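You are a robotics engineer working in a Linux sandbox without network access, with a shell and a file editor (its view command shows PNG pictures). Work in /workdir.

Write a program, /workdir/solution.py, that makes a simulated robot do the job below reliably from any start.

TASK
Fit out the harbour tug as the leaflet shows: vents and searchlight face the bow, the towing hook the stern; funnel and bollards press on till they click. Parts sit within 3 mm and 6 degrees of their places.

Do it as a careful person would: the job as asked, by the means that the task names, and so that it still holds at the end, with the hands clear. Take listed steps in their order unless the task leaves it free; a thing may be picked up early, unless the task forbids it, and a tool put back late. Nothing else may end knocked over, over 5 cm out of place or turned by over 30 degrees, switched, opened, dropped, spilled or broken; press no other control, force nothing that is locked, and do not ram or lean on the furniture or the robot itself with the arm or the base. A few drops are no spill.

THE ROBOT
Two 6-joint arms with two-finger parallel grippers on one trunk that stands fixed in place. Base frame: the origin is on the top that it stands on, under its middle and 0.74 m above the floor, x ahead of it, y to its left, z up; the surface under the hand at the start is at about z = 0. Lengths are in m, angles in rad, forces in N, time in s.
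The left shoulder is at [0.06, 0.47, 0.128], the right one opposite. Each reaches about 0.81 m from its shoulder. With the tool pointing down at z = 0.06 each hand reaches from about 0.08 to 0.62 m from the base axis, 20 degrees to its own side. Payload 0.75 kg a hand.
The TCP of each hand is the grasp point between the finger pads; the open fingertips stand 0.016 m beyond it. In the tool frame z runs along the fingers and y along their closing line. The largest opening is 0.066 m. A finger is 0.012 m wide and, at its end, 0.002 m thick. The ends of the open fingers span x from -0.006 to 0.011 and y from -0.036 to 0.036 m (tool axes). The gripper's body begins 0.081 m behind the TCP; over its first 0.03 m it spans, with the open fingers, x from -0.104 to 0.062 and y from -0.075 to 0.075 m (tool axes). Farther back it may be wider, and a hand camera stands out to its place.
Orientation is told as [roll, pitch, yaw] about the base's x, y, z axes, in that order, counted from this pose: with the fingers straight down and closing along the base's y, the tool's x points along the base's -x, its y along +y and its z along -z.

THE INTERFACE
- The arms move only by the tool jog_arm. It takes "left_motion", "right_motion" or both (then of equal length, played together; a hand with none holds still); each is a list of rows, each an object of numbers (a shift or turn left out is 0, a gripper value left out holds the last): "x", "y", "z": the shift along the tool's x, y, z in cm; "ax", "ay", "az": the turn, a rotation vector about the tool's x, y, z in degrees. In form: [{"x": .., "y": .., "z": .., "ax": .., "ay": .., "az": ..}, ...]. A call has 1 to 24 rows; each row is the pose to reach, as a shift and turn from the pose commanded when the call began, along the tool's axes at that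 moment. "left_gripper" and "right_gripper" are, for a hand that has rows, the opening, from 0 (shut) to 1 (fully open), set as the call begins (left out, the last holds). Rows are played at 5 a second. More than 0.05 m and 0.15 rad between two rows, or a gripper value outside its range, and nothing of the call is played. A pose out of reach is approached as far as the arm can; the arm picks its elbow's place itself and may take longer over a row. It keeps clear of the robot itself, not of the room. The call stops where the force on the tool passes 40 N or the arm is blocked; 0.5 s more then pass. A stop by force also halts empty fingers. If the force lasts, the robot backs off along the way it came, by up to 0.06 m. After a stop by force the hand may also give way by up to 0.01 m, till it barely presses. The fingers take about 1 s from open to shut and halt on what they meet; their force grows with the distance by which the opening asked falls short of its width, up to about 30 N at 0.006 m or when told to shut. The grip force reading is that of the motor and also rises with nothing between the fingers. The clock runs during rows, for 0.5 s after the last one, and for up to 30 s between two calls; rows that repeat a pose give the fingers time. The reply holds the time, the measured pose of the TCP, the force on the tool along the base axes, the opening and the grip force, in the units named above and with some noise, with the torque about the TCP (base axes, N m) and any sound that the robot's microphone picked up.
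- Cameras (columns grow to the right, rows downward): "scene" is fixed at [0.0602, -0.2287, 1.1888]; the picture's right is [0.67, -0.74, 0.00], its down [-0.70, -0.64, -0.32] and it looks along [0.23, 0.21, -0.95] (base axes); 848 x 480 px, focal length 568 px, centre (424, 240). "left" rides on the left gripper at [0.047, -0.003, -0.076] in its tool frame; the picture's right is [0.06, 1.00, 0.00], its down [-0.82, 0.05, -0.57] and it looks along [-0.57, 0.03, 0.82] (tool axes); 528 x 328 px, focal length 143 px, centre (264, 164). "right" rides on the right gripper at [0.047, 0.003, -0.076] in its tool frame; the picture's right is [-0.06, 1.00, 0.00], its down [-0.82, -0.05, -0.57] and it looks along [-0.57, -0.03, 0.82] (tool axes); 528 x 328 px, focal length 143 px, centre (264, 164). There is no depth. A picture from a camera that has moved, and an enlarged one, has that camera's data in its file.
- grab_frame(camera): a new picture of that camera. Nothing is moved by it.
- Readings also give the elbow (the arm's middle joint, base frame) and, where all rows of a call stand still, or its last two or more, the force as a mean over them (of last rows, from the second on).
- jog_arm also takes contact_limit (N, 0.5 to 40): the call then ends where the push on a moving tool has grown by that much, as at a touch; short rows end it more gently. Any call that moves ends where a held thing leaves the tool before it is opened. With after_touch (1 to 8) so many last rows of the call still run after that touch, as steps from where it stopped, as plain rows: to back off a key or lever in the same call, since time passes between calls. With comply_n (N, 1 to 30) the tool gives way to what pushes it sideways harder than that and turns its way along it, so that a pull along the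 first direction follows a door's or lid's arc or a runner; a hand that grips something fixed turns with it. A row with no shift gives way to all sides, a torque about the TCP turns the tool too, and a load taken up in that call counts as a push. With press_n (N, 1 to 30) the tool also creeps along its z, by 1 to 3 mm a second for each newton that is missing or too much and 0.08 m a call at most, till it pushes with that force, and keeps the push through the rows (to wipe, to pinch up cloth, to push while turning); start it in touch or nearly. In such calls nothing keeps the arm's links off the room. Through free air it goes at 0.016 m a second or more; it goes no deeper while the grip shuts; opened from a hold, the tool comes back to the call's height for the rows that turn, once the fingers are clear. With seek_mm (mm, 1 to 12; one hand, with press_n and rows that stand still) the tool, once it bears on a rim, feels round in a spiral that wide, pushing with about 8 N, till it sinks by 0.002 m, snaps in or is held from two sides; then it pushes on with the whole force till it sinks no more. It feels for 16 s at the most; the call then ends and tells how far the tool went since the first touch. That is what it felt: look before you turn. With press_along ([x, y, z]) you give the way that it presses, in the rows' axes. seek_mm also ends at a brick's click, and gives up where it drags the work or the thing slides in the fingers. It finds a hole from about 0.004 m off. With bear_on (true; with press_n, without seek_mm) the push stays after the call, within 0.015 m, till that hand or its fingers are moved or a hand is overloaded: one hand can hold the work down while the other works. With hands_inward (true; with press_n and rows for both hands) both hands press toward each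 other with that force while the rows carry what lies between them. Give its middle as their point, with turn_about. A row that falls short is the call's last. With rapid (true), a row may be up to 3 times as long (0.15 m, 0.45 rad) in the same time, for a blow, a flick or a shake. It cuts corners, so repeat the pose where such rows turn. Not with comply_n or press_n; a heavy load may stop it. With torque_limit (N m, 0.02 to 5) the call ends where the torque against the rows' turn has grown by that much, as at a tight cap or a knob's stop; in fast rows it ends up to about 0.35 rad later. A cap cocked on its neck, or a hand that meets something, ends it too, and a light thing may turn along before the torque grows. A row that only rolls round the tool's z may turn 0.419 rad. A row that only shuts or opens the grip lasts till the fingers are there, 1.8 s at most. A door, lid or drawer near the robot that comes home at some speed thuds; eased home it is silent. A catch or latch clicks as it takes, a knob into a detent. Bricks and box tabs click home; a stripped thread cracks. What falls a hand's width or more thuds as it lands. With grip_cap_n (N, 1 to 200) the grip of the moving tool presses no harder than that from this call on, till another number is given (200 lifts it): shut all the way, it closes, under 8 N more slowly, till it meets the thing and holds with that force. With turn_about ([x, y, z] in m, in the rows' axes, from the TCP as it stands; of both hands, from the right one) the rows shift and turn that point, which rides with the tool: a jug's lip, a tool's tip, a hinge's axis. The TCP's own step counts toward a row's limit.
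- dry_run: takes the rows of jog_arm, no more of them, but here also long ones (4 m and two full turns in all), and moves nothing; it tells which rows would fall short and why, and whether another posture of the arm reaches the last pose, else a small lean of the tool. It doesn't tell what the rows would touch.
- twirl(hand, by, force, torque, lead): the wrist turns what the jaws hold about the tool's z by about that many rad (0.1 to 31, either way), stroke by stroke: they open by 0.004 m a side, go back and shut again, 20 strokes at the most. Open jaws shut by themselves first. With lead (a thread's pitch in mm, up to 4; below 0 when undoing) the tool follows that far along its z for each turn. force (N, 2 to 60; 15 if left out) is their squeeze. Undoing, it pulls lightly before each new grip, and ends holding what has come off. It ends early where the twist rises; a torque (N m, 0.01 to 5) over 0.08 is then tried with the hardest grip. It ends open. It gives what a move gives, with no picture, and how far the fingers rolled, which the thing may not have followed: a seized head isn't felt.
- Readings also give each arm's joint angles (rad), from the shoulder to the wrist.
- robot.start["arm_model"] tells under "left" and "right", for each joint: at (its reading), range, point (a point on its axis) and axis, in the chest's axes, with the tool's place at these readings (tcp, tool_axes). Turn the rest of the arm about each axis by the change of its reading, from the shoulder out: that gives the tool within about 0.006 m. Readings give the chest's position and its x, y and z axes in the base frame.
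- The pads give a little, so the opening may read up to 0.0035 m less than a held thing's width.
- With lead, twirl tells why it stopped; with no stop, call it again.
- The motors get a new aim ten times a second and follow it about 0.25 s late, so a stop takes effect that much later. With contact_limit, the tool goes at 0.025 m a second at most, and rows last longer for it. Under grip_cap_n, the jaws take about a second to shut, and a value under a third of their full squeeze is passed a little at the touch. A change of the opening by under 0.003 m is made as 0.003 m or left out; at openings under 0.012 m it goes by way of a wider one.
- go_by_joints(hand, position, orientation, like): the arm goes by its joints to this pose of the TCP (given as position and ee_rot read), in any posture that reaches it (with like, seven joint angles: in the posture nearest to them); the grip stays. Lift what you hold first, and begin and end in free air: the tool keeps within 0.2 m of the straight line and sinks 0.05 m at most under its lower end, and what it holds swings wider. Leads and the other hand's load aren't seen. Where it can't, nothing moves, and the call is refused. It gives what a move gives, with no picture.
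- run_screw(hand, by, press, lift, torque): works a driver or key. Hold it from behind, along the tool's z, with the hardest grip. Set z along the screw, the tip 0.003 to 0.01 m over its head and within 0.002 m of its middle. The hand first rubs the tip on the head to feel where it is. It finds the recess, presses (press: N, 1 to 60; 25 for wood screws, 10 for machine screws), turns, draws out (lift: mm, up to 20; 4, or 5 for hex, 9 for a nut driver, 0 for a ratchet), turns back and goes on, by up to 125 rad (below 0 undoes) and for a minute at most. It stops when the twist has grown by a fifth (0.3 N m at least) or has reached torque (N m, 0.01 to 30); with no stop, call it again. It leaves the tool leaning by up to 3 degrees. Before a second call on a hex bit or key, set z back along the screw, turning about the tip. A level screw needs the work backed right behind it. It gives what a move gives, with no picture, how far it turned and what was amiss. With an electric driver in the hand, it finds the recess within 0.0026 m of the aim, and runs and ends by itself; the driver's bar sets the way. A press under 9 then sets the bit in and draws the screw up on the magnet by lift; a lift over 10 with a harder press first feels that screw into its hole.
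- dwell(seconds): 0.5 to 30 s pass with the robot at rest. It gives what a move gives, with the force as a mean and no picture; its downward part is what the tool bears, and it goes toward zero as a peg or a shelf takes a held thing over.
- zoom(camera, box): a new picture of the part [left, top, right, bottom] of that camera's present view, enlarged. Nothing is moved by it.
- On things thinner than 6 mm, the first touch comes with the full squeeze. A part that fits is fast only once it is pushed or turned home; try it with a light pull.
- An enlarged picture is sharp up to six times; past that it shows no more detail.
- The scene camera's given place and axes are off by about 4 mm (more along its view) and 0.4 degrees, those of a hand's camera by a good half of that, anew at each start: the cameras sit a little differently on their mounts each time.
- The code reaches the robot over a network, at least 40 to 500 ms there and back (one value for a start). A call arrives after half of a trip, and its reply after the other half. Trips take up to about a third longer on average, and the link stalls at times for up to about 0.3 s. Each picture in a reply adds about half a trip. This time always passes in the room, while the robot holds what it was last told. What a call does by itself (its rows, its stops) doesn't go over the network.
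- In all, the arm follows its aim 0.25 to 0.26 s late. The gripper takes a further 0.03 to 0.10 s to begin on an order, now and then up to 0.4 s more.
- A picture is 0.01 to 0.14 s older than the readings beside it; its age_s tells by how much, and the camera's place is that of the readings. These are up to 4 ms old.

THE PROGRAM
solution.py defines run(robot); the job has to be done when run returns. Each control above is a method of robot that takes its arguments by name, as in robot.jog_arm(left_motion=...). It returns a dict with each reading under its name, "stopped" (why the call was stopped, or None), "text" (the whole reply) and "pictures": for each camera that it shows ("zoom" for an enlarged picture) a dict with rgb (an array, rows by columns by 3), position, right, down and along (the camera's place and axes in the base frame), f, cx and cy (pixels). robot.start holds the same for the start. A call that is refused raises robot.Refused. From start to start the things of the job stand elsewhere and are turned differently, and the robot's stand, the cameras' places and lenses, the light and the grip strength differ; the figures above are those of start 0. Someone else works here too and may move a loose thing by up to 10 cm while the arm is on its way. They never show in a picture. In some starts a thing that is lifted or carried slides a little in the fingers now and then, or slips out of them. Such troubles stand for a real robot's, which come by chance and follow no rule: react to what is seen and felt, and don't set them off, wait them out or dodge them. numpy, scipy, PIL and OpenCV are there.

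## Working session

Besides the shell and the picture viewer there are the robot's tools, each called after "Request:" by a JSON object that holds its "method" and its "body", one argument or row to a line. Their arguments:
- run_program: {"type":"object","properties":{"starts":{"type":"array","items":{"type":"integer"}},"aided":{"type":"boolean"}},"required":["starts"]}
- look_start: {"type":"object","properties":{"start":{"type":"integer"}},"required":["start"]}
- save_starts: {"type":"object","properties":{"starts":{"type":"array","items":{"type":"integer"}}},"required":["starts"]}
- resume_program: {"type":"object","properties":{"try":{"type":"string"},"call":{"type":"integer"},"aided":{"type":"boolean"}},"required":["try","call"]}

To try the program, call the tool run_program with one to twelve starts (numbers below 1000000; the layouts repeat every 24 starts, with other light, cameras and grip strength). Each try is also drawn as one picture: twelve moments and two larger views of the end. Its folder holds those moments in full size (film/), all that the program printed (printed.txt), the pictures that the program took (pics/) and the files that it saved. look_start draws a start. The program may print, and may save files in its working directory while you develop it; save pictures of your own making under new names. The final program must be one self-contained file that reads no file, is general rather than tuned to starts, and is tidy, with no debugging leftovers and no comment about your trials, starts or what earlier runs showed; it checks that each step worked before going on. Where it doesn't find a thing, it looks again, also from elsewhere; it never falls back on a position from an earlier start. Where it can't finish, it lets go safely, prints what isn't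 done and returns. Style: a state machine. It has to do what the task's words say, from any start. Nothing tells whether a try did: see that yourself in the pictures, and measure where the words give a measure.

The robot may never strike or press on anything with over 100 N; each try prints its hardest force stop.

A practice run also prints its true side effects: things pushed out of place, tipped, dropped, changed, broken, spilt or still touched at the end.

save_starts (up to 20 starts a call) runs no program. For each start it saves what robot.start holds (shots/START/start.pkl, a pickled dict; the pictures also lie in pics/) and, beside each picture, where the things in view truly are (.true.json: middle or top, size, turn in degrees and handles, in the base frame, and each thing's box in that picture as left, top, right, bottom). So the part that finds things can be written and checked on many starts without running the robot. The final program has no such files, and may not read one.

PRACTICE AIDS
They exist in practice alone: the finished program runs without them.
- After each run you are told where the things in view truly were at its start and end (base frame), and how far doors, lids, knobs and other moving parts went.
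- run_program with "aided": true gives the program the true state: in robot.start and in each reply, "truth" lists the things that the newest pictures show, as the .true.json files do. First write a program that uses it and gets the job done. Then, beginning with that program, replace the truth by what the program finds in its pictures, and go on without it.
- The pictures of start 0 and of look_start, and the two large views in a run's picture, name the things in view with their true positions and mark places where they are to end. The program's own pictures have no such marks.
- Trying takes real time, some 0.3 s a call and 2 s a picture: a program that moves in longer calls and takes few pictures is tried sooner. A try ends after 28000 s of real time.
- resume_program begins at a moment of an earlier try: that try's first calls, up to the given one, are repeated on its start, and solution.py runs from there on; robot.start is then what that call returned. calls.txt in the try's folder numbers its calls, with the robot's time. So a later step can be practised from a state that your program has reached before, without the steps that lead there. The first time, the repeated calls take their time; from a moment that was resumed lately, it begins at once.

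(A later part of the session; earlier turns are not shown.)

```bash
cd /workdir; cat src/a_geom.py src/b_shape.py
```

```text
import numpy as np
import cv2
from scipy.spatial.transform import Rotation

# ---------------------------------------------------------------- geometry

MM = 1e-3
DEG = np.pi / 180
UP = np.array([0.0, 0.0, 1.0])


def unit(v):
    v = np.asarray(v, float)
    return v / np.maximum(np.linalg.norm(v, axis=-1, keepdims=True), 1e-12)


def rot_x(a):
    c, s = np.cos(a), np.sin(a)
    return np.array([[1, 0, 0], [0, c, -s], [0, s, c]])


def rot_y(a):
    c, s = np.cos(a), np.sin(a)
    return np.array([[c, 0, s], [0, 1, 0], [-s, 0, c]])


def rot_z(a):
    c, s = np.cos(a), np.sin(a)
    return np.array([[c, -s, 0], [s, c, 0], [0, 0, 1]])


def spin(axis, angles):
    """Rotation matrices about one coordinate axis."""
    i, j = (axis + 1) % 3, (axis + 2) % 3
    R = np.zeros(np.shape(angles) + (3, 3))
    R[..., axis, axis] = 1
    R[..., i, i] = R[..., j, j] = np.cos(angles)
    R[..., j, i] = np.sin(angles)
    R[..., i, j] = -R[..., j, i]
    return R


def frames(positions, axes):
    T = np.zeros(np.broadcast_shapes(np.shape(positions)[:-1], np.shape(axes)[:-2]) + (4, 4))
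    T[..., :3, :3], T[..., :3, 3], T[..., 3, 3] = axes, positions, 1
    return T


def frame(position=(0, 0, 0), axes=None):
    """A pose as a 4 x 4 matrix."""
    T = np.eye(4)
    T[:3, 3] = position
    if axes is not None:
        T[:3, :3] = axes
    return T


def inverse(T):
    return frame(-T[:3, :3].T @ T[:3, 3], T[:3, :3].T)


def apply(T, points):
    return np.asarray(points) @ T[:3, :3].T + T[:3, 3]


def shifted(T, by):
    """The pose T moved by a vector of the outer frame."""
    return frame(T[:3, 3] + by, T[:3, :3])


def from_twist(twist):
    return frame(twist[:3], cv2.Rodrigues(np.array(twist[3:], float))[0])


def to_twist(T):
    return np.r_[T[:3, 3], Rotation.from_matrix(T[:3, :3]).as_rotvec()]


def gap(A, B):
    """Distance and angle between two poses."""
    twist = to_twist(inverse(A) @ B)
    return np.linalg.norm(twist[:3]), np.linalg.norm(twist[3:])


def blend(A, B, share):
    return A @ from_twist(to_twist(inverse(A) @ B) * share)


def skew(v):
    return np.array([[0, -v[2], v[1]], [v[2], 0, -v[0]], [-v[1], v[0], 0]])


def adjoint(T):
    """Carries a small twist from the inner frame of T to its outer frame."""
    R = T[:3, :3]
    return np.block([[R, skew(T[:3, 3]) @ R], [np.zeros((3, 3)), R]])


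def spread(shift, turn):
    """Covariance of a twist from its deviations in mm and degrees."""
    return np.diag(np.r_[np.ones(3) * shift * MM, np.ones(3) * turn * DEG] ** 2)


def heading(v):
    return np.arctan2(v[1], v[0])


def wrap(angle, period=2 * np.pi):
    return (angle + period / 2) % period - period / 2


# ---------------------------------------------------------------- shapes


def oblong(z, length, width, x=0.0, y=0.0):
    """A level rectangular ring, sizes in mm."""
    return np.array([[x + sx * length / 2, y + sy * width / 2, z]
                     for sx, sy in ((1, 1), (-1, 1), (-1, -1), (1, -1))])


def oval(z, length, width=None, x=0.0, y=0.0, sides=20):
    """A level round or elliptic ring, sizes in mm."""
    a = (np.arange(sides) + 0.5) * 2 * np.pi / sides
    grow = 0.5 + 0.8 / sides ** 2
    return np.c_[x + grow * length * np.cos(a), y + grow * (width or length) * np.sin(a), np.full(sides, z)]


def edge_rows(a, b, left, right, radius=0.0, crease=1.0, rim=1.0, tone=(0, 0, 0)):
    """Edges as rows: two ends, two face normals, rounding, weights as a crease and as a rim, colour step."""
    return np.c_[a, b, left, right, np.outer(np.ones(len(a)), [radius, 0, rim, *tone])] + np.outer(
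        crease, np.arange(18) == 13)


class Solid:
    """A convex body lofted through rings (mm), with edges rounded by a radius."""

    def __init__(self, rings, colour=None, radius=0.0, place=None, crease=0.6):
        rings = np.array(rings, float) * MM
        if place is not None:
            rings = apply(place, rings)
        self.colour, self.radius, self.corners = colour, radius * MM, rings.reshape(-1, 3)
        centre = self.corners.mean(0)
        after = np.roll(rings, -1, 1)
        cells = (rings[:-1] + after[:-1] + rings[1:] + after[1:]) / 4
        sides = unit(np.cross(after[1:] - rings[:-1], rings[1:] - after[:-1]))
        sides *= np.sign(((cells - centre) * sides).sum(-1, keepdims=True))
        ends = rings[[0, -1]].mean(1)
        caps = unit(np.cross(rings[[0, -1], 0] - ends, rings[[0, -1], 1] - ends))
        caps *= np.sign(((ends - centre) * caps).sum(-1, keepdims=True))
        self.normals = np.r_[sides.reshape(-1, 3), caps]
        self.offsets = (self.corners @ self.normals.T).max(0) + self.radius
        count = rings.shape[1]
        below = np.r_[np.tile(caps[0], (1, count, 1)), sides]
        above = np.r_[sides, np.tile(caps[1], (1, count, 1))]
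        ends_a, ends_b, left, right = (
            np.r_[u.reshape(-1, 3), v.reshape(-1, 3)]
            for u, v in ((rings, rings[:-1]), (after, rings[1:]), (below, np.roll(sides, 1, 1)), (above, sides)))
        sharp = crease * ((left * right).sum(1) < np.cos(40 * DEG))
        self.edges = edge_rows(ends_a, ends_b, left, right, self.radius, sharp)
        self.quads = np.stack([rings[:-1], after[:-1], after[1:], rings[1:]], 2).reshape(-1, 4, 3)
        self.rings, self.caps, self.sides = rings, caps, sides.reshape(-1, 3)

    def skin(self, pitch):
        """Points spread evenly over the surface, with their normals."""
        fans = [(np.broadcast_to(ring.mean(0), ring.shape), ring, np.roll(ring, -1, 0),
                 np.broadcast_to(cap, ring.shape)) for ring, cap in zip(self.rings[[0, -1]], self.caps)]
        fans += [(self.quads[:, 0], self.quads[:, k], self.quads[:, k + 1], self.sides) for k in (1, 2)]
        a, b, c, normal = (np.concatenate(part) for part in zip(*fans))
        area = np.cumsum(np.linalg.norm(np.cross(b - a, c - a), axis=1) / 2)
        index = np.arange(max(4, int(area[-1] / pitch ** 2))) + 0.5
        k = np.searchsorted(area, index / len(index) * area[-1])
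        u, v = np.sqrt(index * 0.7548777 % 1)[:, None], (index * 0.5698403 % 1)[:, None]
        return a[k] + u * (b[k] - a[k]) + u * v * (c[k] - b[k]) + self.radius * normal[k], normal[k]


def block(length, width, bottom, top, colour=None, radius=0.0, x=0.0, y=0.0, **more):
    return Solid([oblong(z, length - 2 * radius, width - 2 * radius, x, y) for z in (bottom + radius, top - radius)],
                 colour, radius, **more)


def turned(profile, colour=None, x=0.0, y=0.0, sides=20, **more):
    """A convex body of revolution from (height, diameter) pairs."""
    return Solid([oval(z, d, d, x, y, sides) for z, d in profile], colour, **more)


def drawn_lines(points, normal, other=None, **more):
    """Edge rows for a closed line (mm) on a face, or between two faces."""
    a = np.array(points, float) * MM
    left = np.broadcast_to(normal, a.shape)
    right = left if other is None else np.broadcast_to(other, a.shape)
    return edge_rows(a, np.roll(a, -1, 0), left, right, **more)


class Cover:
    """Convex bodies that may hide things, all in one frame."""

    def __init__(self, placed):
        normals, offsets, self.first = [], [], []
        for solid, T in placed:
            self.first.append(sum(map(len, offsets)))
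            normals.append(solid.normals @ T[:3, :3].T)
            offsets.append(solid.offsets + normals[-1] @ T[:3, 3])
        if placed:
            self.normals = np.concatenate(normals).astype(np.float32)
            self.offsets = np.concatenate(offsets).astype(np.float32)

    def hides(self, points, eye, margin=0.0, own=None):
        if not self.first or not len(points):
            return np.zeros(len(points), bool)
        limit = self.offsets + np.float32(margin)
        near = points.astype(np.float32) @ self.normals.T - limit
        drop = near - (self.normals @ eye.astype(np.float32) - limit)
        falling = drop > 0
        cross = near / np.where(falling, drop, np.minimum(drop, -1e-9))
        enter = np.maximum.reduceat(np.where(falling, cross, 0), self.first, axis=1)
        leave = np.minimum.reduceat(np.where(falling, 1, cross), self.first, axis=1)
        hit = np.maximum(enter, 0) < np.minimum(leave, 1)
        if own is not None:
            hit &= own[:, None] != np.arange(len(self.first))
        return hit.any(1)


class Model:
    """A rigid thing made of solids and of lines drawn on them."""

    def __init__(self, solids, lines=(), patches=(), pitch=None):
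        self.solids = solids
        self.edges = np.concatenate([s.edges for s in solids] + list(lines))
        self.owner = np.full(len(self.edges), -1)
        own = np.concatenate([np.full(len(s.edges), k) for k, s in enumerate(solids)])
        self.owner[:len(own)] = own
        self.cover = Cover([(s, np.eye(4)) for s in solids])
        self.low = np.min([s.corners.min(0) - s.radius for s in solids], 0)
        self.high = np.max([s.corners.max(0) + s.radius for s in solids], 0)
        self.centre, self.size = (self.low + self.high) / 2, self.high - self.low
        pitch = pitch or np.clip(np.sort(self.size)[1] / 9, 1.8 * MM, 6 * MM)
        skins = [s.skin(pitch) for s in solids]
        self.points = np.concatenate([p for p, _ in skins])
        self.normals = np.concatenate([n for _, n in skins])
        self.bearer = np.concatenate([np.full(len(p), k) for k, (p, _) in enumerate(skins)])
        self.colours = np.array([solids[k].colour or "" for k in self.bearer], object)
        for colour, inside in patches:
            self.colours[inside(self.points / MM)] = colour

    def edge_samples(self, eye, step):
        """Edge numbers, shares along them and weights of the edge points that face the eye."""
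        e = self.edges
        sight = eye - (e[:, 0:3] + e[:, 3:6]) / 2
        length = np.linalg.norm(np.cross(e[:, 3:6] - e[:, 0:3], sight), axis=1) / (sight ** 2).sum(1)
        sight = unit(sight)
        a, b = (sight * e[:, 6:9]).sum(1), (sight * e[:, 9:12]).sum(1)
        weight = np.where((a > 0) != (b > 0), e[:, 14], e[:, 13] * (np.minimum(a, b) > 0.12))
        shown = np.nonzero(weight > 0)[0]
        if not len(shown):
            return shown, np.zeros(0), np.zeros(0)
        total = np.cumsum(length[shown])
        at = np.arange(step / 2, total[-1], step)
        k = np.searchsorted(total, at)
        return shown[k], 1 - (total[k] - at) / length[shown[k]], weight[shown[k]]

    def edge_points(self, eye, index, share):
        """Places and directions of edge samples, with the rounding as seen from the eye."""
        e = self.edges[index]
        way = unit(e[:, 3:6] - e[:, 0:3])
        points = e[:, 0:3] + share[:, None] * (e[:, 3:6] - e[:, 0:3])
        sight, out = eye - points, unit(e[:, 6:9] + e[:, 9:12])
        rim = ((sight * e[:, 6:9]).sum(1) > 0) != ((sight * e[:, 9:12]).sum(1) > 0)
        across = unit(np.cross(way, sight))
        across *= np.sign((across * out).sum(1, keepdims=True))
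        return points + e[:, 12:13] * np.where(rim[:, None], across, out), way

    def outline(self, eye, step):
        """The visible edge points, their directions and weights, and which samples they are."""
        index, share, weight = self.edge_samples(eye, step)
        points, way = self.edge_points(eye, index, share)
        keep = ~self.cover.hides(points, eye, -0.25 * MM, self.owner[index])
        return points[keep], way[keep], weight[keep], index[keep], share[keep]

    def surface(self, eye):
        """The visible surface points that have a colour, and their colours."""
        keep = ((unit(eye - self.points) * self.normals).sum(1) > 0.3) & (self.colours != "")
        keep[keep] = ~self.cover.hides(self.points[keep], eye, 0.2 * MM, self.bearer[keep])
        return self.points[keep], self.colours[keep]
```

```bash
cd /workdir; cat src/c_view.py
```

```text
# ---------------------------------------------------------------- pictures and fitting


class View:
    """A picture, with the camera's pose and what blocks its sight in some frame."""

    def __init__(self, picture, pose=None, blockers=()):
        self.rgb = np.asarray(picture["rgb"])
        self.f, self.centre = picture["f"], np.array([picture["cx"], picture["cy"]]) - 0.5
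        self.shape = np.array(self.rgb.shape[1::-1])
        self.told = camera_pose(picture)
        self.put(self.told if pose is None else pose, blockers)
        image = cv2.GaussianBlur(self.rgb.astype(np.float32), (0, 0), 0.8)
        self.slope = [cv2.Sobel(image, cv2.CV_32F, dx, 1 - dx, scale=1 / 8) for dx in (1, 0)]
        self.level = cv2.GaussianBlur(image.mean(2), (0, 0), 2.5) + 25
        self.image, self.fields = image, {}

    def put(self, pose, blockers=()):
        self.pose, self.blockers = pose, Cover(list(blockers))
        return self

    def pixels(self, points):
        """Pixel places of points in the camera's own frame."""
        return self.f * points[..., :2] / np.maximum(points[..., 2:], 1e-3) + self.centre

    def project(self, points):
        return self.pixels(apply(inverse(self.pose), points))

    def rays(self, pixels):
        flat = (np.asarray(pixels, float) - self.centre) / self.f
        return np.concatenate([flat, np.ones_like(flat[..., :1])], -1) @ self.pose[:3, :3].T

    def on_level(self, pixels, z):
        rays = self.rays(pixels)
        return self.pose[:3, 3] + rays * (z - self.pose[2, 3]) / np.minimum(rays[..., 2:], -1e-3)

    def sees(self, points, margin=1.0 * MM, border=4):
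        local = apply(inverse(self.pose), points)
        at = self.pixels(local)
        seen = (local[:, 2] > 0.02) & (at > border).all(1) & (at < self.shape - 1 - border).all(1)
        seen[seen] = ~self.blockers.hides(points[seen], self.pose[:3, 3], margin)
        return seen

    def outline(self, model, T, step):
        """The model's edge points that this view shows, with their places and normals in the picture."""
        local = inverse(self.pose) @ T
        found = model.outline(inverse(local)[:3, 3], step / self.f)
        keep = self.sees(apply(T, found[0]))
        points, way, weight, index, share = (part[keep] for part in found)
        at = self.pixels(apply(local, points))
        along = unit(self.pixels(apply(local, points + 0.1 * MM * way)) - at)
        return Trace(points, at, along[:, ::-1] * [1, -1], weight, model.edges[index, 15:], local, index, share)

    def crossings(self, trace, reach):
        """Offsets and strengths of the picture's edges along the normals of a trace."""
        steps = np.arange(-reach - 1, reach + 2, dtype=np.float32)
        grid = (trace.at[:, None] + steps[:, None] * trace.normal[:, None]).astype(np.float32)
        gx, gy, level = (cv2.remap(layer, grid, None, cv2.INTER_LINEAR, borderMode=cv2.BORDER_REPLICATE)
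                         for layer in (*self.slope, self.level))
        nx, ny = (trace.normal[:, k, None, None].astype(np.float32) for k in (0, 1))
        rise = gx * nx + gy * ny
        toned = np.maximum((rise * trace.tone[:, None]).sum(2), 0)
        across = np.where(trace.tone.any(1)[:, None], toned, np.sqrt((rise ** 2).mean(2)))
        along = np.sqrt(((gx * ny - gy * nx) ** 2).mean(2))
        a, b, c = across[:, :-2], across[:, 1:-1], across[:, 2:]
        offset = steps[1:-1] + np.clip(0.5 * (a - c) / np.minimum(a - 2 * b + c, -1e-6), -0.5, 0.5)
        contrast = np.maximum(b - 1.5 * along[:, 1:-1] - 0.3, 0) / level[:, 1:-1]
        strength = (b >= a) * (b > c) * contrast ** 2 / (contrast ** 2 + 0.02 ** 2)
        best = np.argsort(-strength, 1)[:, :5]
        return np.take_along_axis(offset, best, 1), np.take_along_axis(strength, best, 1)

    def edge_field(self, blur):
        """For eight directions, how well an edge of that direction is met within about blur pixels."""
        if blur not in self.fields:
            gx, gy = self.slope
            c, s = (gx * gx - gy * gy).mean(2), (2 * gx * gy).mean(2)
            size = np.sqrt(np.hypot(c, s))
            contrast = np.maximum(size - 0.8 * cv2.blur(size, (11, 11)) - 0.3, 0) / self.level
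            strength = contrast ** 2 / (contrast ** 2 + 0.02 ** 2) / np.maximum(size ** 2, 1e-6)
            disc = cv2.getStructuringElement(cv2.MORPH_ELLIPSE, (2 * (blur // 2) + 1,) * 2)
            layers = []
            for k in range(8):
                match = c * np.float32(np.cos(k * np.pi / 4)) + s * np.float32(np.sin(k * np.pi / 4))
                layer = np.maximum(2 * match - size ** 2, 0) * strength
                layers.append(cv2.GaussianBlur(cv2.dilate(layer, disc), (0, 0), 0.3 + blur / 3))
            self.fields[blur] = np.array(layers)
        return self.fields[blur]

    def look_up(self, layers, which, points):
        """Values of picture layers at points of the camera's frame; 0 outside the picture."""
        at = np.rint(self.pixels(points)).astype(np.int32)
        inside = ((at >= 0) & (at < self.shape)).all(-1)
        at[~inside] = 0
        return layers[which, at[..., 1], at[..., 0]] * inside

    def edge_scores(self, trace, moves, blur):
        """The support for a trace after each of the moves, which are given in the camera's frame."""
        P = apply(trace.local, trace.points)
        moved = P @ moves[:, :3, :3].transpose(0, 2, 1) + moves[:, None, :3, 3]
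        which = np.rint(np.arctan2(trace.normal[:, 1], trace.normal[:, 0]) / (np.pi / 8)).astype(int) % 8
        return self.look_up(self.edge_field(blur), which, moved) @ trace.weight / trace.weight.sum()

    def jacobian(self, trace):
        """How the edge points move along their normals with a twist of the thing."""
        P = apply(trace.local, trace.points)
        pull = np.c_[trace.normal, -(trace.normal * P[:, :2]).sum(1) / P[:, 2]] * (self.f / P[:, 2:])
        pull = pull @ trace.local[:3, :3]
        return np.c_[pull, np.cross(trace.points, pull)]


class Trace:
    """Edge points of a model as one view shows them."""

    def __init__(self, points, at, normal, weight, tone, local, index, share):
        self.points, self.at, self.normal, self.weight, self.tone = points, at, normal, weight, tone
        self.local, self.index, self.share = local, index, share


class Fit:
    """A fitted pose with its covariance and the share of the outline that the picture bears out."""

    def __init__(self, pose, cov, support=0.0, count=0, info=None):
        self.pose, self.cov, self.support, self.count, self.info = pose, cov, support, count, info
        self.score = support


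def camera_pose(picture):
    axes = np.array([picture["right"], picture["down"], picture["along"]]).T
    u, _, v = np.linalg.svd(axes)
    return frame(picture["position"], u @ v)


def refine(model, views, start, cov, reaches=(8, 4, 3), step=4.0, prior=None):
    """Draws a model's edges onto those of the pictures; cov is the doubt about the prior pose."""
    T, prior = start, start if prior is None else prior
    stiffness = np.linalg.inv(cov)
    fit = Fit(T, cov)
    for reach in reaches:
        traces = [(view, view.outline(model, T, step)) for view in views]
        traces = [(view, trace) for view, trace in traces if len(trace.at) > 3]
        if not traces:
            return Fit(T, cov)
        found = [view.crossings(trace, max(reach, 3)) for view, trace in traces]
        offset, strength = (np.concatenate(part) for part in zip(*found))
        J = np.concatenate([view.jacobian(trace) for view, trace in traces])
        weight = np.concatenate([trace.weight for _, trace in traces])
        away, twist = to_twist(inverse(prior) @ T), np.zeros(6)
        for width in np.geomspace(reach / 2, max(reach / 5, 0.7), 6):
            likely = strength * np.exp(-0.5 * ((offset - (J @ twist)[:, None]) / width) ** 2)
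            total = likely.sum(1)
            aim = (likely * offset).sum(1) / np.maximum(total, 1e-9)
            trust = weight * total / (total + 0.2) * min(1, step / 12) / width ** 2
            info = (J.T * trust) @ J
            twist = np.linalg.solve(info + stiffness, (J.T * trust) @ aim - stiffness @ away)
        T = T @ from_twist(twist)
        near = (strength * np.exp(-0.5 * ((offset - (J @ twist)[:, None]) / 1.2) ** 2)).max(1)
        fit = Fit(T, np.linalg.inv(info + stiffness), weight @ near / weight.sum(), len(weight), info)
    return fit



def guesses(model, view, T, cov, budget=6000, keep=3):
    """The poses, within the doubt about T, at which the model's edges meet most of the picture's."""
    trace = view.outline(model, T, 4.0)
    if len(trace.at) > 160:
        trace = view.outline(model, T, len(trace.at) / 35)
    if len(trace.at) < 8:
        return [], 0.0
    root = np.linalg.cholesky(cov)
    pull = view.jacobian(trace) @ root
    power, ways = np.linalg.eigh(pull.T @ pull / len(pull))
    sways, ways = np.sqrt(np.maximum(power[:1:-1], 1e-9)), root @ ways[:, :1:-1]
    step = 2.0
    while np.prod(2 * (3 * sways // step) + 1) > 2 * budget:
        step *= 1.2
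    grid = np.stack(np.meshgrid(*[np.arange(-(3 * s // step), 3 * s // step + 1) * step / s for s in sways]), -1)
    grid = grid.reshape(-1, len(sways))
    grid = grid[np.linalg.norm(grid, axis=1) < 3.3]
    twists = grid @ ways.T
    moves = frames(twists[:, :3], Rotation.from_rotvec(twists[:, 3:]).as_matrix())
    scores = view.edge_scores(trace, trace.local @ moves @ inverse(trace.local), 2 * int(0.8 * step + 0.5) + 1)
    scores = scores - 0.006 * (grid ** 2).sum(1)
    found = []
    while len(found) < keep and scores.max() > (0.8 * found[0][0] if found else -1):
        k = scores.argmax()
        found.append((scores[k], T @ moves[k]))
        scores[np.linalg.norm((grid - grid[k]) * sways, axis=1) < 2.5 * step] = -2
    return [(score, pose) for score, pose in found], step


def locate(model, view, T, cov, step=4.0, budget=6000):
    """Fits a model near the pose T, searching as widely as the doubt about it asks."""
    found, coarse = guesses(model, view, T, cov, budget)
    reaches = [int(reach) for reach in np.geomspace(max(2.5 * coarse, 6), 3, 3 + (coarse > 3))]
    fits = [refine(model, [view], pose, cov, reaches, step, T) for _, pose in found]
    return max(fits, key=lambda fit: fit.support, default=Fit(T, cov))
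```

```bash
cd /workdir; cat src/e_arm.py src/f_rig.py
```

```text
# ---------------------------------------------------------------- the arms

SIDES = ("left", "right")
DOWNWARD = np.diag([-1.0, 1.0, -1.0])
UPPER_ARM, FOREARM, HAND = np.array([0.0595, 0.0, 0.3]), 0.3, 0.2
FULL_OPENING = 0.066
JOINT_STIFFNESS = np.array([40.0, 140.0, 180.0, 45.0, 50.0, 8.0])
# By how much a joint's aim must lead it: constant, per N m of weight, and the same two for its friction.
USUAL_LEAD = 1e-3 * np.array([[0, 0, 2.0, 0], [0, -2.5, 4.5, 1.25], [0, -2.1, 3.0, 1.0],
                              [0, -5.0, 3.3, 1.0], [0, -5.0, 4.5, 1.0], [0, 0, 2.5, 0]])


class Trouble(Exception):
    """A step did not go as it should."""


class Chain:
    """The kinematics of one arm; angles and poses may come in stacks."""

    def __init__(self, model, chest):
        self.sense = np.sign(model["axis"][0][2])
        self.base = frame(np.add(chest, model["point"][1]))
        self.limits = np.delete(model["range"], 2, 0) + [0.1, -0.1]

    def links(self, q):
        """Places and axes of the six joints, and the tool's pose."""
        q = np.asarray(q, float)
        at, R = np.broadcast_to(self.base[:3, 3], q.shape[:-1] + (3,)), self.base[:3, :3]
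        places, axes = [], []
        steps = (0 * UP, UPPER_ARM, FOREARM * UP, 0 * UP, 0 * UP, HAND * UP)
        for j, (axis, step) in enumerate(zip((2, 1, 1, 2, 1, 2), steps)):
            sense = self.sense if axis == 2 else 1
            R = R @ spin(axis, sense * q[..., j])
            places.append(at)
            axes.append(sense * R[..., axis])
            at = at + R @ step
        return np.stack(places, -2), np.stack(axes, -2), frames(at, R)

    def pose(self, q):
        return self.links(q)[2]

    def solve(self, T):
        """Joint angles for tool poses, and how far they stay from every limit (below 0: out of reach)."""
        T = inverse(self.base) @ T
        wrist = T[..., :3, 3] - HAND * T[..., :3, 2]
        swing, out = np.arctan2(wrist[..., 1], wrist[..., 0]), np.hypot(wrist[..., 0], wrist[..., 1])
        length, crook = np.linalg.norm(UPPER_ARM), np.arctan2(UPPER_ARM[0], UPPER_ARM[2])
        bend = np.arccos(np.clip(((wrist ** 2).sum(-1) - length ** 2 - FOREARM ** 2) / (2 * length * FOREARM), -1, 1))
        lift = np.arctan2(out, wrist[..., 2]) - crook - np.arctan2(
            FOREARM * np.sin(bend), length + FOREARM * np.cos(bend))
        M = np.swapaxes(spin(2, swing) @ spin(1, lift + bend + crook), -1, -2) @ T[..., :3, :3]
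        q = np.stack([self.sense * swing, lift, bend + crook, self.sense * np.arctan2(M[..., 1, 2], M[..., 0, 2]),
                      np.arccos(np.clip(M[..., 2, 2], -1, 1)),
                      self.sense * np.arctan2(M[..., 2, 1], -M[..., 2, 0])], -1)
        slack = np.minimum(q - self.limits[:, 0], self.limits[:, 1] - q).min(-1)
        others = (bend - 0.3, q[..., 4] - 0.25, 2.0 - np.abs(q[..., 3]), 2.3 - np.abs(swing), 3 * (out - 0.08))
        return q, np.min([slack, *others], 0)

    def jacobian(self, q):
        """The tool's speed and spin in the base frame for each joint."""
        places, axes, T = self.links(q)
        return np.swapaxes(np.concatenate([np.cross(axes, T[..., None, :3, 3] - places), axes], -1), -1, -2)

    def weight(self, q):
        """Roughly the torque that the arm's own weight puts on each joint."""
        places, axes, T = self.links(q)
        masses = ((1, 0.8, places[..., 1:3, :].mean(-2)), (2, 0.75, places[..., 2:4, :].mean(-2)),
                  (5, 0.9, T[..., :3, 3] - 0.11 * T[..., :3, 2] - 0.01 * T[..., :3, 0]))
        return sum((np.arange(6) <= last) * (np.cross(centre[..., None, :] - places, -9.81 * mass * UP) * axes).sum(-1)
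                   for last, mass, centre in masses)


class Arm:
    """Moves one arm along true joint angles, allowing for its offsets, its sag and its friction."""

    def __init__(self, rig, side):
        self.rig, self.side = rig, side
        start = rig.robot.start
        self.motors, self.chain = (Chain(start["arm_model"][side], start["chest position"]) for _ in range(2))
        self.mount = inverse(self.told_pose()) @ camera_pose(start["pictures"][side])
        self.aim = self.told_pose()
        self.lead = USUAL_LEAD.copy()
        self.lead_cov = np.tile(np.diag([1.0, 0.6, 1.0, 0.3]) ** 2 * 1e-6, (6, 1, 1))
        self.lead_cov[3:, 1, 1] *= 25
        self.load = None

    def told_pose(self):
        reading = self.rig.reading
        axes = Rotation.from_euler("xyz", reading[self.side + "_ee_rot"]).as_matrix() @ DOWNWARD
        return frame(reading[self.side + "_position"], axes)

    def told_joints(self):
        return self.motors.solve(self.told_pose())[0]

    def joints(self):
        q = self.told_joints()
        return q + self.rig.errors.of_joints(self, q)

    def pose(self):
        return self.chain.pose(self.joints())

    def lens(self):
        """The camera's pose in the tool frame."""
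        return self.mount @ from_twist(self.rig.errors.of_mount(self))

    def opening(self):
        return self.rig.reading[self.side + "_grip_width"]

    def lead_terms(self, q, sense):
        weight = self.chain.weight(q)
        return np.stack([np.ones_like(weight), weight, sense, sense * np.abs(weight)], -1)

    def learn_lead(self, q, sense):
        """Learns from a move through free air by how much the joints trail their aims."""
        terms, lead = self.lead_terms(q, sense), self.motors.solve(self.aim)[0] - q
        for j in np.nonzero(np.abs(sense) > 0.99)[0]:
            pull = self.lead_cov[j] @ terms[j]
            doubt, miss = terms[j] @ pull + 0.0025 ** 2, lead[j] - self.lead[j] @ terms[j]
            if miss ** 2 < 12 * doubt:
                self.lead[j] += pull * miss / doubt
                self.lead_cov[j] -= np.outer(pull, pull) / doubt

    def take_up(self):
        """Gives the arm a first aim, a little above where it stands."""
        self.aim = shifted(self.told_pose(), 0.02 * UP)
        self.rig.call("go_by_joints", hand=self.side, position=self.aim[:3, 3].tolist(),
                      orientation=Rotation.from_matrix(self.aim[:3, :3] @ DOWNWARD).as_euler("xyz").tolist(),
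                      like=self.rig.reading[self.side + "_joint angles"])

    def play(self, aims, opening=None, **options):
        """Sends poses to the motors as rows; tells why the arm was stopped, if it was."""
        if opening is not None:
            options[self.side + "_gripper"] = float(np.clip(opening / FULL_OPENING, 0, 1))
        while len(aims):
            rows, last = [], self.aim
            for aim in aims[:24]:
                twist = to_twist(inverse(self.aim) @ aim)
                if rows and np.linalg.norm(twist[3:]) > 2.6:
                    break
                rows.append(dict(zip(("x", "y", "z", "ax", "ay", "az"), np.r_[twist[:3] * 100, twist[3:] / DEG].tolist())))
                last = aim
            reading = self.rig.call("jog_arm", **{self.side + "_motion": rows}, **options)
            self.aim, aims = last, aims[len(rows):]
            if reading["stopped"]:
                self.aim = self.told_pose()
                return reading["stopped"]
        return None

    def follow(self, path, pace=0.04, push=None, opening=None, rest=0, **options):
        """Goes along true joint angles at pace m a row; push is a force to bear on something with at the end."""
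        here = self.told_joints()
        path = np.atleast_2d(path)
        path = np.r_[[here], path - self.rig.errors.of_joints(self, path)]
        sense = np.clip(np.diff(path, axis=0) / 0.0015, -1, 1)
        for k in range(1, len(sense)):
            sense[k] = np.where(np.abs(sense[k]) < 1, np.clip(sense[k - 1] + 2 * sense[k], -1, 1), sense[k])
        aims = path[1:] + (self.lead_terms(path[1:], sense) * self.lead).sum(-1)
        if push is not None:
            aims[-1] += self.chain.jacobian(path[-1])[:3].T @ push / JOINT_STIFFNESS
        aims = np.r_[[self.motors.solve(self.aim)[0]], aims]
        fine = np.concatenate([np.linspace(a, b, int(np.abs(b - a).max() / 0.02) + 2)[1:] for a, b in zip(aims, aims[1:])])
        fine = np.r_[aims[:1], fine]
        poses = self.motors.pose(fine)
        turn = Rotation.from_matrix(np.swapaxes(poses[:-1, :3, :3], 1, 2) @ poses[1:, :3, :3]).magnitude()
        shift = np.linalg.norm(np.diff(poses[:, :3, 3], axis=0), axis=1)
        length = np.r_[0, np.cumsum(np.maximum(shift / pace, turn / min(0.14, 8 * pace)) + 1e-9)]
        marks = np.linspace(0, length[-1], int(np.ceil(length[-1])) + 1)[1:]
        rows = self.motors.pose(np.array([np.interp(marks, length, joint) for joint in fine.T]).T)
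        stopped = self.play(list(rows) + [rows[-1]] * rest, opening, **options)
        if not stopped and push is None and not options:
            self.learn_lead(self.told_joints(), sense[-1] * (np.abs(path[-1] - path[max(-4, -len(path))]) > 0.012))
        return stopped

    def straight(self, start, end):
        """Joint angles along a straight line between two tool poses, or None where it leaves the reach."""
        shift, turn = gap(start, end)
        shares = np.linspace(0, 1, int(max(shift / 0.012, turn / 0.08)) + 2)[1:]
        path, slack = self.chain.solve(np.array([blend(start, end, share) for share in shares]))
        jumps = np.abs(np.diff(np.r_[[self.chain.solve(start)[0]], path], axis=0)).max()
        return path if slack.min() > -0.03 and jumps < 0.6 else None

    def slide(self, target, pace=0.02, **options):
        """Takes the tool straight to a pose."""
        path = self.straight(self.pose(), target)
        if path is None:
            raise Trouble("the way leaves the arm's reach")
        return self.follow(path, pace, **options)

    def set_fingers(self, opening, **options):
        self.play([self.aim] * (3 + int(abs(opening - self.opening()) / 0.012)), opening, **options)

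# ---------------------------------------------------------------- the robot and what it gets wrong

SAGGING = [1, 2, 4]


class Errors:
    """A running estimate of the joints' offsets and sag, the cameras' mounts and the hull's place."""

    BLOCKS = {"left": slice(0, 21), "right": slice(21, 42), "scene": slice(42, 48), "hull": slice(48, 54)}

    def __init__(self, arms):
        self.arms = arms
        joints = [0.02, 0.012, 0.015, 0.04, 0.025, 0.045]
        arm = np.r_[joints, 0.001, 0.002, 0.004, 3 * MM, 3 * MM, 2 * MM, 0.003, 0.003, 0.001, [2.3 * MM] * 3, [0.2 * DEG] * 3]
        scene = np.r_[4 * MM, 4 * MM, 8 * MM, [0.45 * DEG] * 3]
        hull = np.r_[30 * MM, 30 * MM, 0.3 * MM, 0.03 * DEG, 0.03 * DEG, 4 * DEG]
        self.values, self.cov = np.zeros(54), np.diag(np.r_[arm, arm, scene, hull] ** 2)

    def of(self, name):
        return self.values[self.BLOCKS[name]]

    def of_joints(self, arm, q):
        values = self.of(arm.side)
        return values[:6] + arm.chain.weight(q) * (values[6:9] @ np.eye(6)[SAGGING])

    def of_mount(self, arm):
        return self.of(arm.side)[15:]

    def learn(self, reach, doubt, twist, left):
        """Takes in a fit: reach tells how the errors move the fitted pose, doubt and left its covariances."""
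        gain = self.cov @ reach.T @ np.linalg.inv(doubt)
        self.values = self.values + gain @ twist
        self.cov = self.cov - gain @ (doubt - left) @ gain.T
        for side, arm in self.arms.items():
            arm.chain.base = arm.motors.base @ from_twist(self.of(side)[9:15])


class Shot:
    """A picture, with what the arm read when it was taken."""

    def __init__(self, rig, camera, picture):
        self.rig, self.camera, self.picture = rig, camera, picture
        self.arm = rig.arms.get(camera)
        if self.arm:
            self.told, self.opening = self.arm.told_joints(), self.arm.opening()

    def tool(self):
        return self.arm.chain.pose(self.told + self.rig.errors.of_joints(self.arm, self.told))

    def pose(self):
        if self.arm:
            return self.tool() @ self.arm.lens()
        return camera_pose(self.picture) @ from_twist(self.rig.errors.of("scene"))

    def reach(self, T):
        """How the errors move a thing at the pose T, as this picture shows it, in the thing's own frame."""
        reach = np.zeros((6, len(self.rig.errors.values)))
        block = reach[:, Errors.BLOCKS[self.camera]]
        block[:, -6:] = -adjoint(inverse(T) @ self.pose())
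        if self.arm:
            joints = -adjoint(inverse(T) @ frame(self.tool()[:3, 3])) @ self.arm.chain.jacobian(self.told)
            block[:, :6], block[:, 6:9] = joints, (joints * self.arm.chain.weight(self.told))[:, SAGGING]
            block[:, 9:15] = -adjoint(inverse(T) @ self.arm.chain.base)
        return reach

    def wobble(self, T):
        """The doubt about a thing's pose that no error accounts for."""
        if not self.arm:
            return spread(0.3, 0.05)
        carry = adjoint(inverse(T) @ self.tool())
        return carry @ spread(0.35, 0.12) @ carry.T

    def doubt(self, T):
        reach = self.reach(T)
        return reach @ self.rig.errors.cov @ reach.T + self.wobble(T)


class Rig:
    """The robot with its latest readings."""

    def __init__(self, robot):
        self.robot, self.reading = robot, dict(robot.start)
        self.arms = {side: Arm(self, side) for side in SIDES}
        self.errors = Errors(self.arms)
        self.wide = {name: {key: value for key, value in picture.items() if key != "rgb"}
                     for name, picture in robot.start["pictures"].items()}
        self.shapes = {name: np.array(np.shape(picture["rgb"])[1::-1]) for name, picture in robot.start["pictures"].items()}

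    def call(self, control, **arguments):
        try:
            reply = getattr(self.robot, control)(**arguments)
        except self.robot.Refused as refusal:
            raise Trouble(f"{control} was refused: {refusal}") from refusal
        if "pictures" not in reply or not reply["pictures"]:
            self.reading.update(reply)
        return reply

    def eye(self, camera):
        if camera in self.arms:
            return self.arms[camera].pose() @ self.arms[camera].lens()
        return camera_pose(self.wide[camera]) @ from_twist(self.errors.of("scene"))

    def shoot(self, camera, points=None, border=0.0, most=6.0):
        """Takes a picture, enlarged to show the points with a border (m) round them."""
        shape, lens = self.shapes[camera], self.wide[camera]
        if points is not None:
            local = apply(inverse(self.eye(camera)), points)
            scale = lens["f"] / np.maximum(local[:, 2:], 0.02)
            at = local[:, :2] * scale + [lens["cx"], lens["cy"]]
            low, high = np.clip((at - border * scale).min(0), 0, shape), np.clip((at + border * scale).max(0), 0, shape)
            share = max(((high - low) / shape).max(), 1 / most)
            if share < 0.95:
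                return self.zoom(camera, (low + high) / 2, share)
        return Shot(self, camera, self.call("grab_frame", camera=camera)["pictures"][camera])

    def zoom(self, camera, middle, share):
        shape = self.shapes[camera]
        corner = np.clip(middle - share * shape / 2, 0, (1 - share) * shape)
        box = np.r_[corner, np.minimum(corner + share * shape, shape)]
        return Shot(self, camera, self.call("zoom", camera=camera, box=box.tolist())["pictures"]["zoom"])
```

```bash
cd /workdir; cat dev/lib.py dev/tmp_things.py dev/mk.sh dev/rB.py dev/sheet.py
```

```text
import glob,pickle,os,sys
exec(''.join(open(f).read() for f in sorted(glob.glob('/workdir/src/[a-y]_*.py'))))
np.set_printoptions(precision=4,suppress=True,linewidth=170)
sys.path.insert(0,'/workdir/dev')
from sheet import sheet
def load(f): return pickle.load(open(f,'rb'))
def overlay(view,items,S=2,step=4,crop=None):
    im=cv2.resize(view.rgb[...,::-1],None,fx=S,fy=S,interpolation=cv2.INTER_CUBIC).copy(); ats=[]
    for k,(m,T) in enumerate(items):
        tr=view.outline(m,T,step); ats.append(tr.at)
        for a,w in zip(tr.at,tr.weight):
            p=(a+.5)*S-.5
            cv2.circle(im,(int(p[0]*16),int(p[1]*16)),10,[(0,255,0),(255,0,255),(255,255,0)][k%3] if w>=1 else (255,128,0),-1,cv2.LINE_AA,4)
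    if crop and len(ats[0]):
        c=((ats[0].min(0)+ats[0].max(0))/2*S).astype(int); im=cv2.getRectSubPix(im,crop,(float(c[0]),float(c[1])))
    return im
# provisional hull and fingers for data runs
import pickle
_p=pickle.load(open('/workdir/dev/h2.pkl','rb'))[0]
_p={k:v*1.016 for k,v in _p.items()}; _p['deck']=78.; _p['h']=2.; _p.update(pc=1.2,pt=3.8,sc=1.8,si=1.,sh=7.6,mh=7.6,ph=7.6)
exec(open('/workdir/dev/hullp.py').read().replace('from lib import *','').replace('from bundle import bundle','').replace('XS=np.array','XS=1.016*np.array'))
HULL=hull(_p); HULL.edges[(HULL.edges[:,14]==.3)&(HULL.edges[:,13]==0),14]=0
exec(open('/workdir/dev/h4.py').read().split("ST=")[1].split("x_,")[0].join(["ST=",""])); ZK=[0,12,13,14,15,16,17,18,19,22]
exec('def hull2'+open('/workdir/dev/h4.py').read().split('def hull2')[1].split('if __name')[0])
HULL=hull2(pickle.load(open('/workdir/dev/h4.pkl','rb'))[0])
def finger_solids(w):
    S=[]
    for s in (1,-1):
        y=w*500
        ring=lambda z,xa,xb,e,t:[[xb,s*(y+e),z],[xb,s*(y+e+t),z],[xa,s*(y+e+t),z],[xa,s*(y+e),z]]
        S.append(Solid([ring(15.5,-2.4,8,0,1),ring(-20.5,-14,14.8,2.9,13.6)],'black',crease=.3))
        S.append(Solid([ring(-20.5,-14,14.8,2.9,13.6),ring(-70,-30,32,2.9,30)],'black',crease=.3))
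    return S
def view_of(shot):
    T=shot.tool() if shot.arm else None
    return View(shot.picture,shot.pose(),[(s,T) for s in finger_solids(shot.opening)] if shot.arm else [])
def deck_guesses(view):
    X,Y=np.meshgrid(np.arange(0,.7,.004),np.arange(-.5,.5,.004),indexing='ij')
    im=cv2.remap(view.image,view.project(np.stack([X,Y,0*X+.078],-1)).astype(np.float32),None,cv2.INTER_LINEAR)+1
    grey=np.median(im[im.min(2)>2],0); c=np.log(im/grey); warm=(c[...,0]-c[...,2]>.35)&(c[...,0]>0)
    warm=cv2.morphologyEx(warm.astype(np.uint8),cv2.MORPH_OPEN,np.ones((3,3)))
    n,lab,st,_=cv2.connectedComponentsWithStats(warm); out=[]
    for k in np.argsort(-st[1:,4])[:3]+1:
        P=np.c_[X[lab==k],Y[lab==k]]; w,V=np.linalg.eigh(np.cov(P.T))
        for s in (1,-1): out.append(frame([*P.mean(0),0],rot_z(heading(s*V[:,1]))))
    return out
class Site:
    def __init__(s,rig): s.rig=rig; s.base=None
    def hull(s): return s.base@from_twist(s.rig.errors.of('hull'))
    def first(s,shot):
        v=view_of(shot); fits=[locate(HULL,v,T,spread([15,15,1],[.1,.1,4]),3) for T in deck_guesses(v)]
        f=max(fits,key=lambda f:f.support); s.base=frame([*f.pose[:2,3],0],rot_z(heading(f.pose[:3,0]))); return [round(f.support,2) for f in fits]
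    def learn(s,shot):
        T=s.hull(); v=view_of(shot); E=s.rig.errors; R=shot.reach(T); R[:,Errors.BLOCKS['hull']]=np.eye(6)
        C=R@E.cov@R.T+shot.wobble(T); f=locate(HULL,v,T,C); tw=to_twist(inverse(T)@f.pose)
        if f.support>.55 and f.count>60: E.learn(R,C,tw,f.cov)
        return f,tw,np.sqrt(tw@np.linalg.solve(C,tw))
def save(shot,name,extra=None):
    import os; os.makedirs('d',exist_ok=True)
    d=dict(shot.picture,cam=shot.camera,read={k:v for k,v in shot.rig.reading.items() if k not in('pictures','text','truth','arm_model')},est=shot.pose(),tool=shot.tool() if shot.arm else None,**(extra or {}))
    pickle.dump(d,open(f'd/{name}.pkl','wb'))
def tool_at(p,yaw,pitch=0,roll=0): return frame(p,rot_z(yaw)@rot_y(pitch)@rot_x(roll)@DOWNWARD)
def hop(arm,T,z=.24):
    c=arm.chain; A=arm.pose()
    def up(P):
        for h in np.arange(z,0,-.02):
            Q=shifted(P,UP*max(0,h-P[2,3]))
            if c.solve(Q)[1]>0: return Q
        return P
    qs=[c.solve(P)[0] for P in (A,up(A),up(T),T)]
    r=arm.follow(np.concatenate([np.linspace(a,b,6)[1:] for a,b in zip(qs,qs[1:])]))
    if r: print('STOP',r)
PARK={'left':tool_at([.25,.5,.35],0),'right':tool_at([.25,-.5,.35],0)}

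def begin(robot,n=4):
    np.set_printoptions(precision=1,suppress=True,linewidth=170)
    rig=Rig(robot); site=Site(rig); site.first(Shot(rig,'scene',robot.start['pictures']['scene'])); site.learn(Shot(rig,'scene',robot.start['pictures']['scene']))
    for h,a in rig.arms.items(): a.take_up()
    for h,a in rig.arms.items(): hop(a,PARK[h],.25)
    site.learn(rig.shoot('scene',apply(site.hull(),[HULL.low,HULL.high]),.03))
    for h,a in rig.arms.items():
        sg=-1 if h=='left' else 1
        for k in range(n):
            tgt=apply(site.hull(),[sg*(.15,.1,.05,.12)[k%4],0,.078]); az=heading(tgt-a.chain.base[:3,3])
            T=tool_at([0,0,0],az+(0,2.2,.6,-1.8)[k%4]*sg,(.0,.3,-.3,.2)[k%4])
            T[:3,3]=tgt-T[:3,:3]@(np.array([.046,0,-.075])+unit([-.25,0,.97])*(.22,.19,.21,.18)[k%4])
            if a.chain.solve(T)[1]<0: print('skip',k); continue
            hop(a,T,.2); site.learn(rig.zoom(h,np.array([264,93]),.57))
        hop(a,PARK[h],.25)
    return rig,site
#!/bin/bash
# usage: mk.sh script.py  -> solution.py = src + script
cd /workdir; cat src/[a-y]_*.py "$@" > solution.py
def run(robot):
    rig,site=begin(robot); H=site.hull(); hx,hy=H[:2,3]
    def shot(h,name,p,yaw,pitch,z=.25):
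        a=rig.arms[h]; T=tool_at(p,yaw,pitch)
        if a.chain.solve(T)[1]<0: print('skip',name); return
        hop(a,T,z); s=rig.shoot(h); save(s,name,dict(hull=site.hull())); save(rig.zoom(h,np.array([264,110]),.6),name+'z',dict(hull=site.hull()))
    shot('left','stern0',[hx,hy+.34,.10],-np.pi/2,-.55)
    shot('left','stern1',[hx+.12,hy+.31,.10],-np.pi/2-.4,-.55)
    shot('left','side0',[hx-.17,hy+.17,.11],-.3,-.55)
    shot('left','leaf0',[.45,.40,.17],-1.2,-.8)
    shot('left','pole0',[.2,.22,.17],-2.3,-.6)
    shot('left','pole1',[.05,.22,.2],-1.75,-.8)
    shot('left','base0',[.3,.2,.17],2.2,-.2)
    hop(rig.arms['left'],PARK['left'])
    shot('right','bow0',[hx,hy-.35,.16],np.pi/2,-.45)
    shot('right','side1',[hx-.18,hy-.1,.11],.3,-.55)
    shot('right','leaf1',[.5,-.4,.17],1.3,-.8)
    shot('right','leaf2',[.35,-.1,.22],.3,-.8)
    shot('right','arm0',[.3,-.1,.25],1.7,-.9)
    hop(rig.arms['right'],PARK['right'])
    save(rig.shoot('scene'),'scene',dict(hull=site.hull()))
    print(site.hull()[:3,3]*1000,heading(site.hull()[:3,0])/DEG)
import sys,glob,cv2,numpy as np,os
def sheet(files,out,cols=4,w=None,crop=None):
    ims=[]
    for f in files:
        im=cv2.imread(f) if isinstance(f,str) else f
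        if crop: im=im[crop[1]:crop[3],crop[0]:crop[2]]
        if w: im=cv2.resize(im,(w,int(im.shape[0]*w/im.shape[1])),interpolation=cv2.INTER_AREA if w<im.shape[1] else cv2.INTER_CUBIC)
        im=im.copy()
        if isinstance(f,str): cv2.putText(im,os.path.basename(f)[:-4],(3,12),0,0.42,(0,255,255),1)
        ims.append(im)
    H=max(i.shape[0] for i in ims);W=max(i.shape[1] for i in ims)
    M=np.zeros((H*((len(ims)+cols-1)//cols),W*cols,3),np.uint8)
    for k,i in enumerate(ims): M[k//cols*H:k//cols*H+i.shape[0],k%cols*W:k%cols*W+i.shape[1]]=i
    cv2.imwrite(out,M)
if __name__=='__main__':
    sheet(sys.argv[4:],sys.argv[1],int(sys.argv[2]),int(sys.argv[3]) or None)
```

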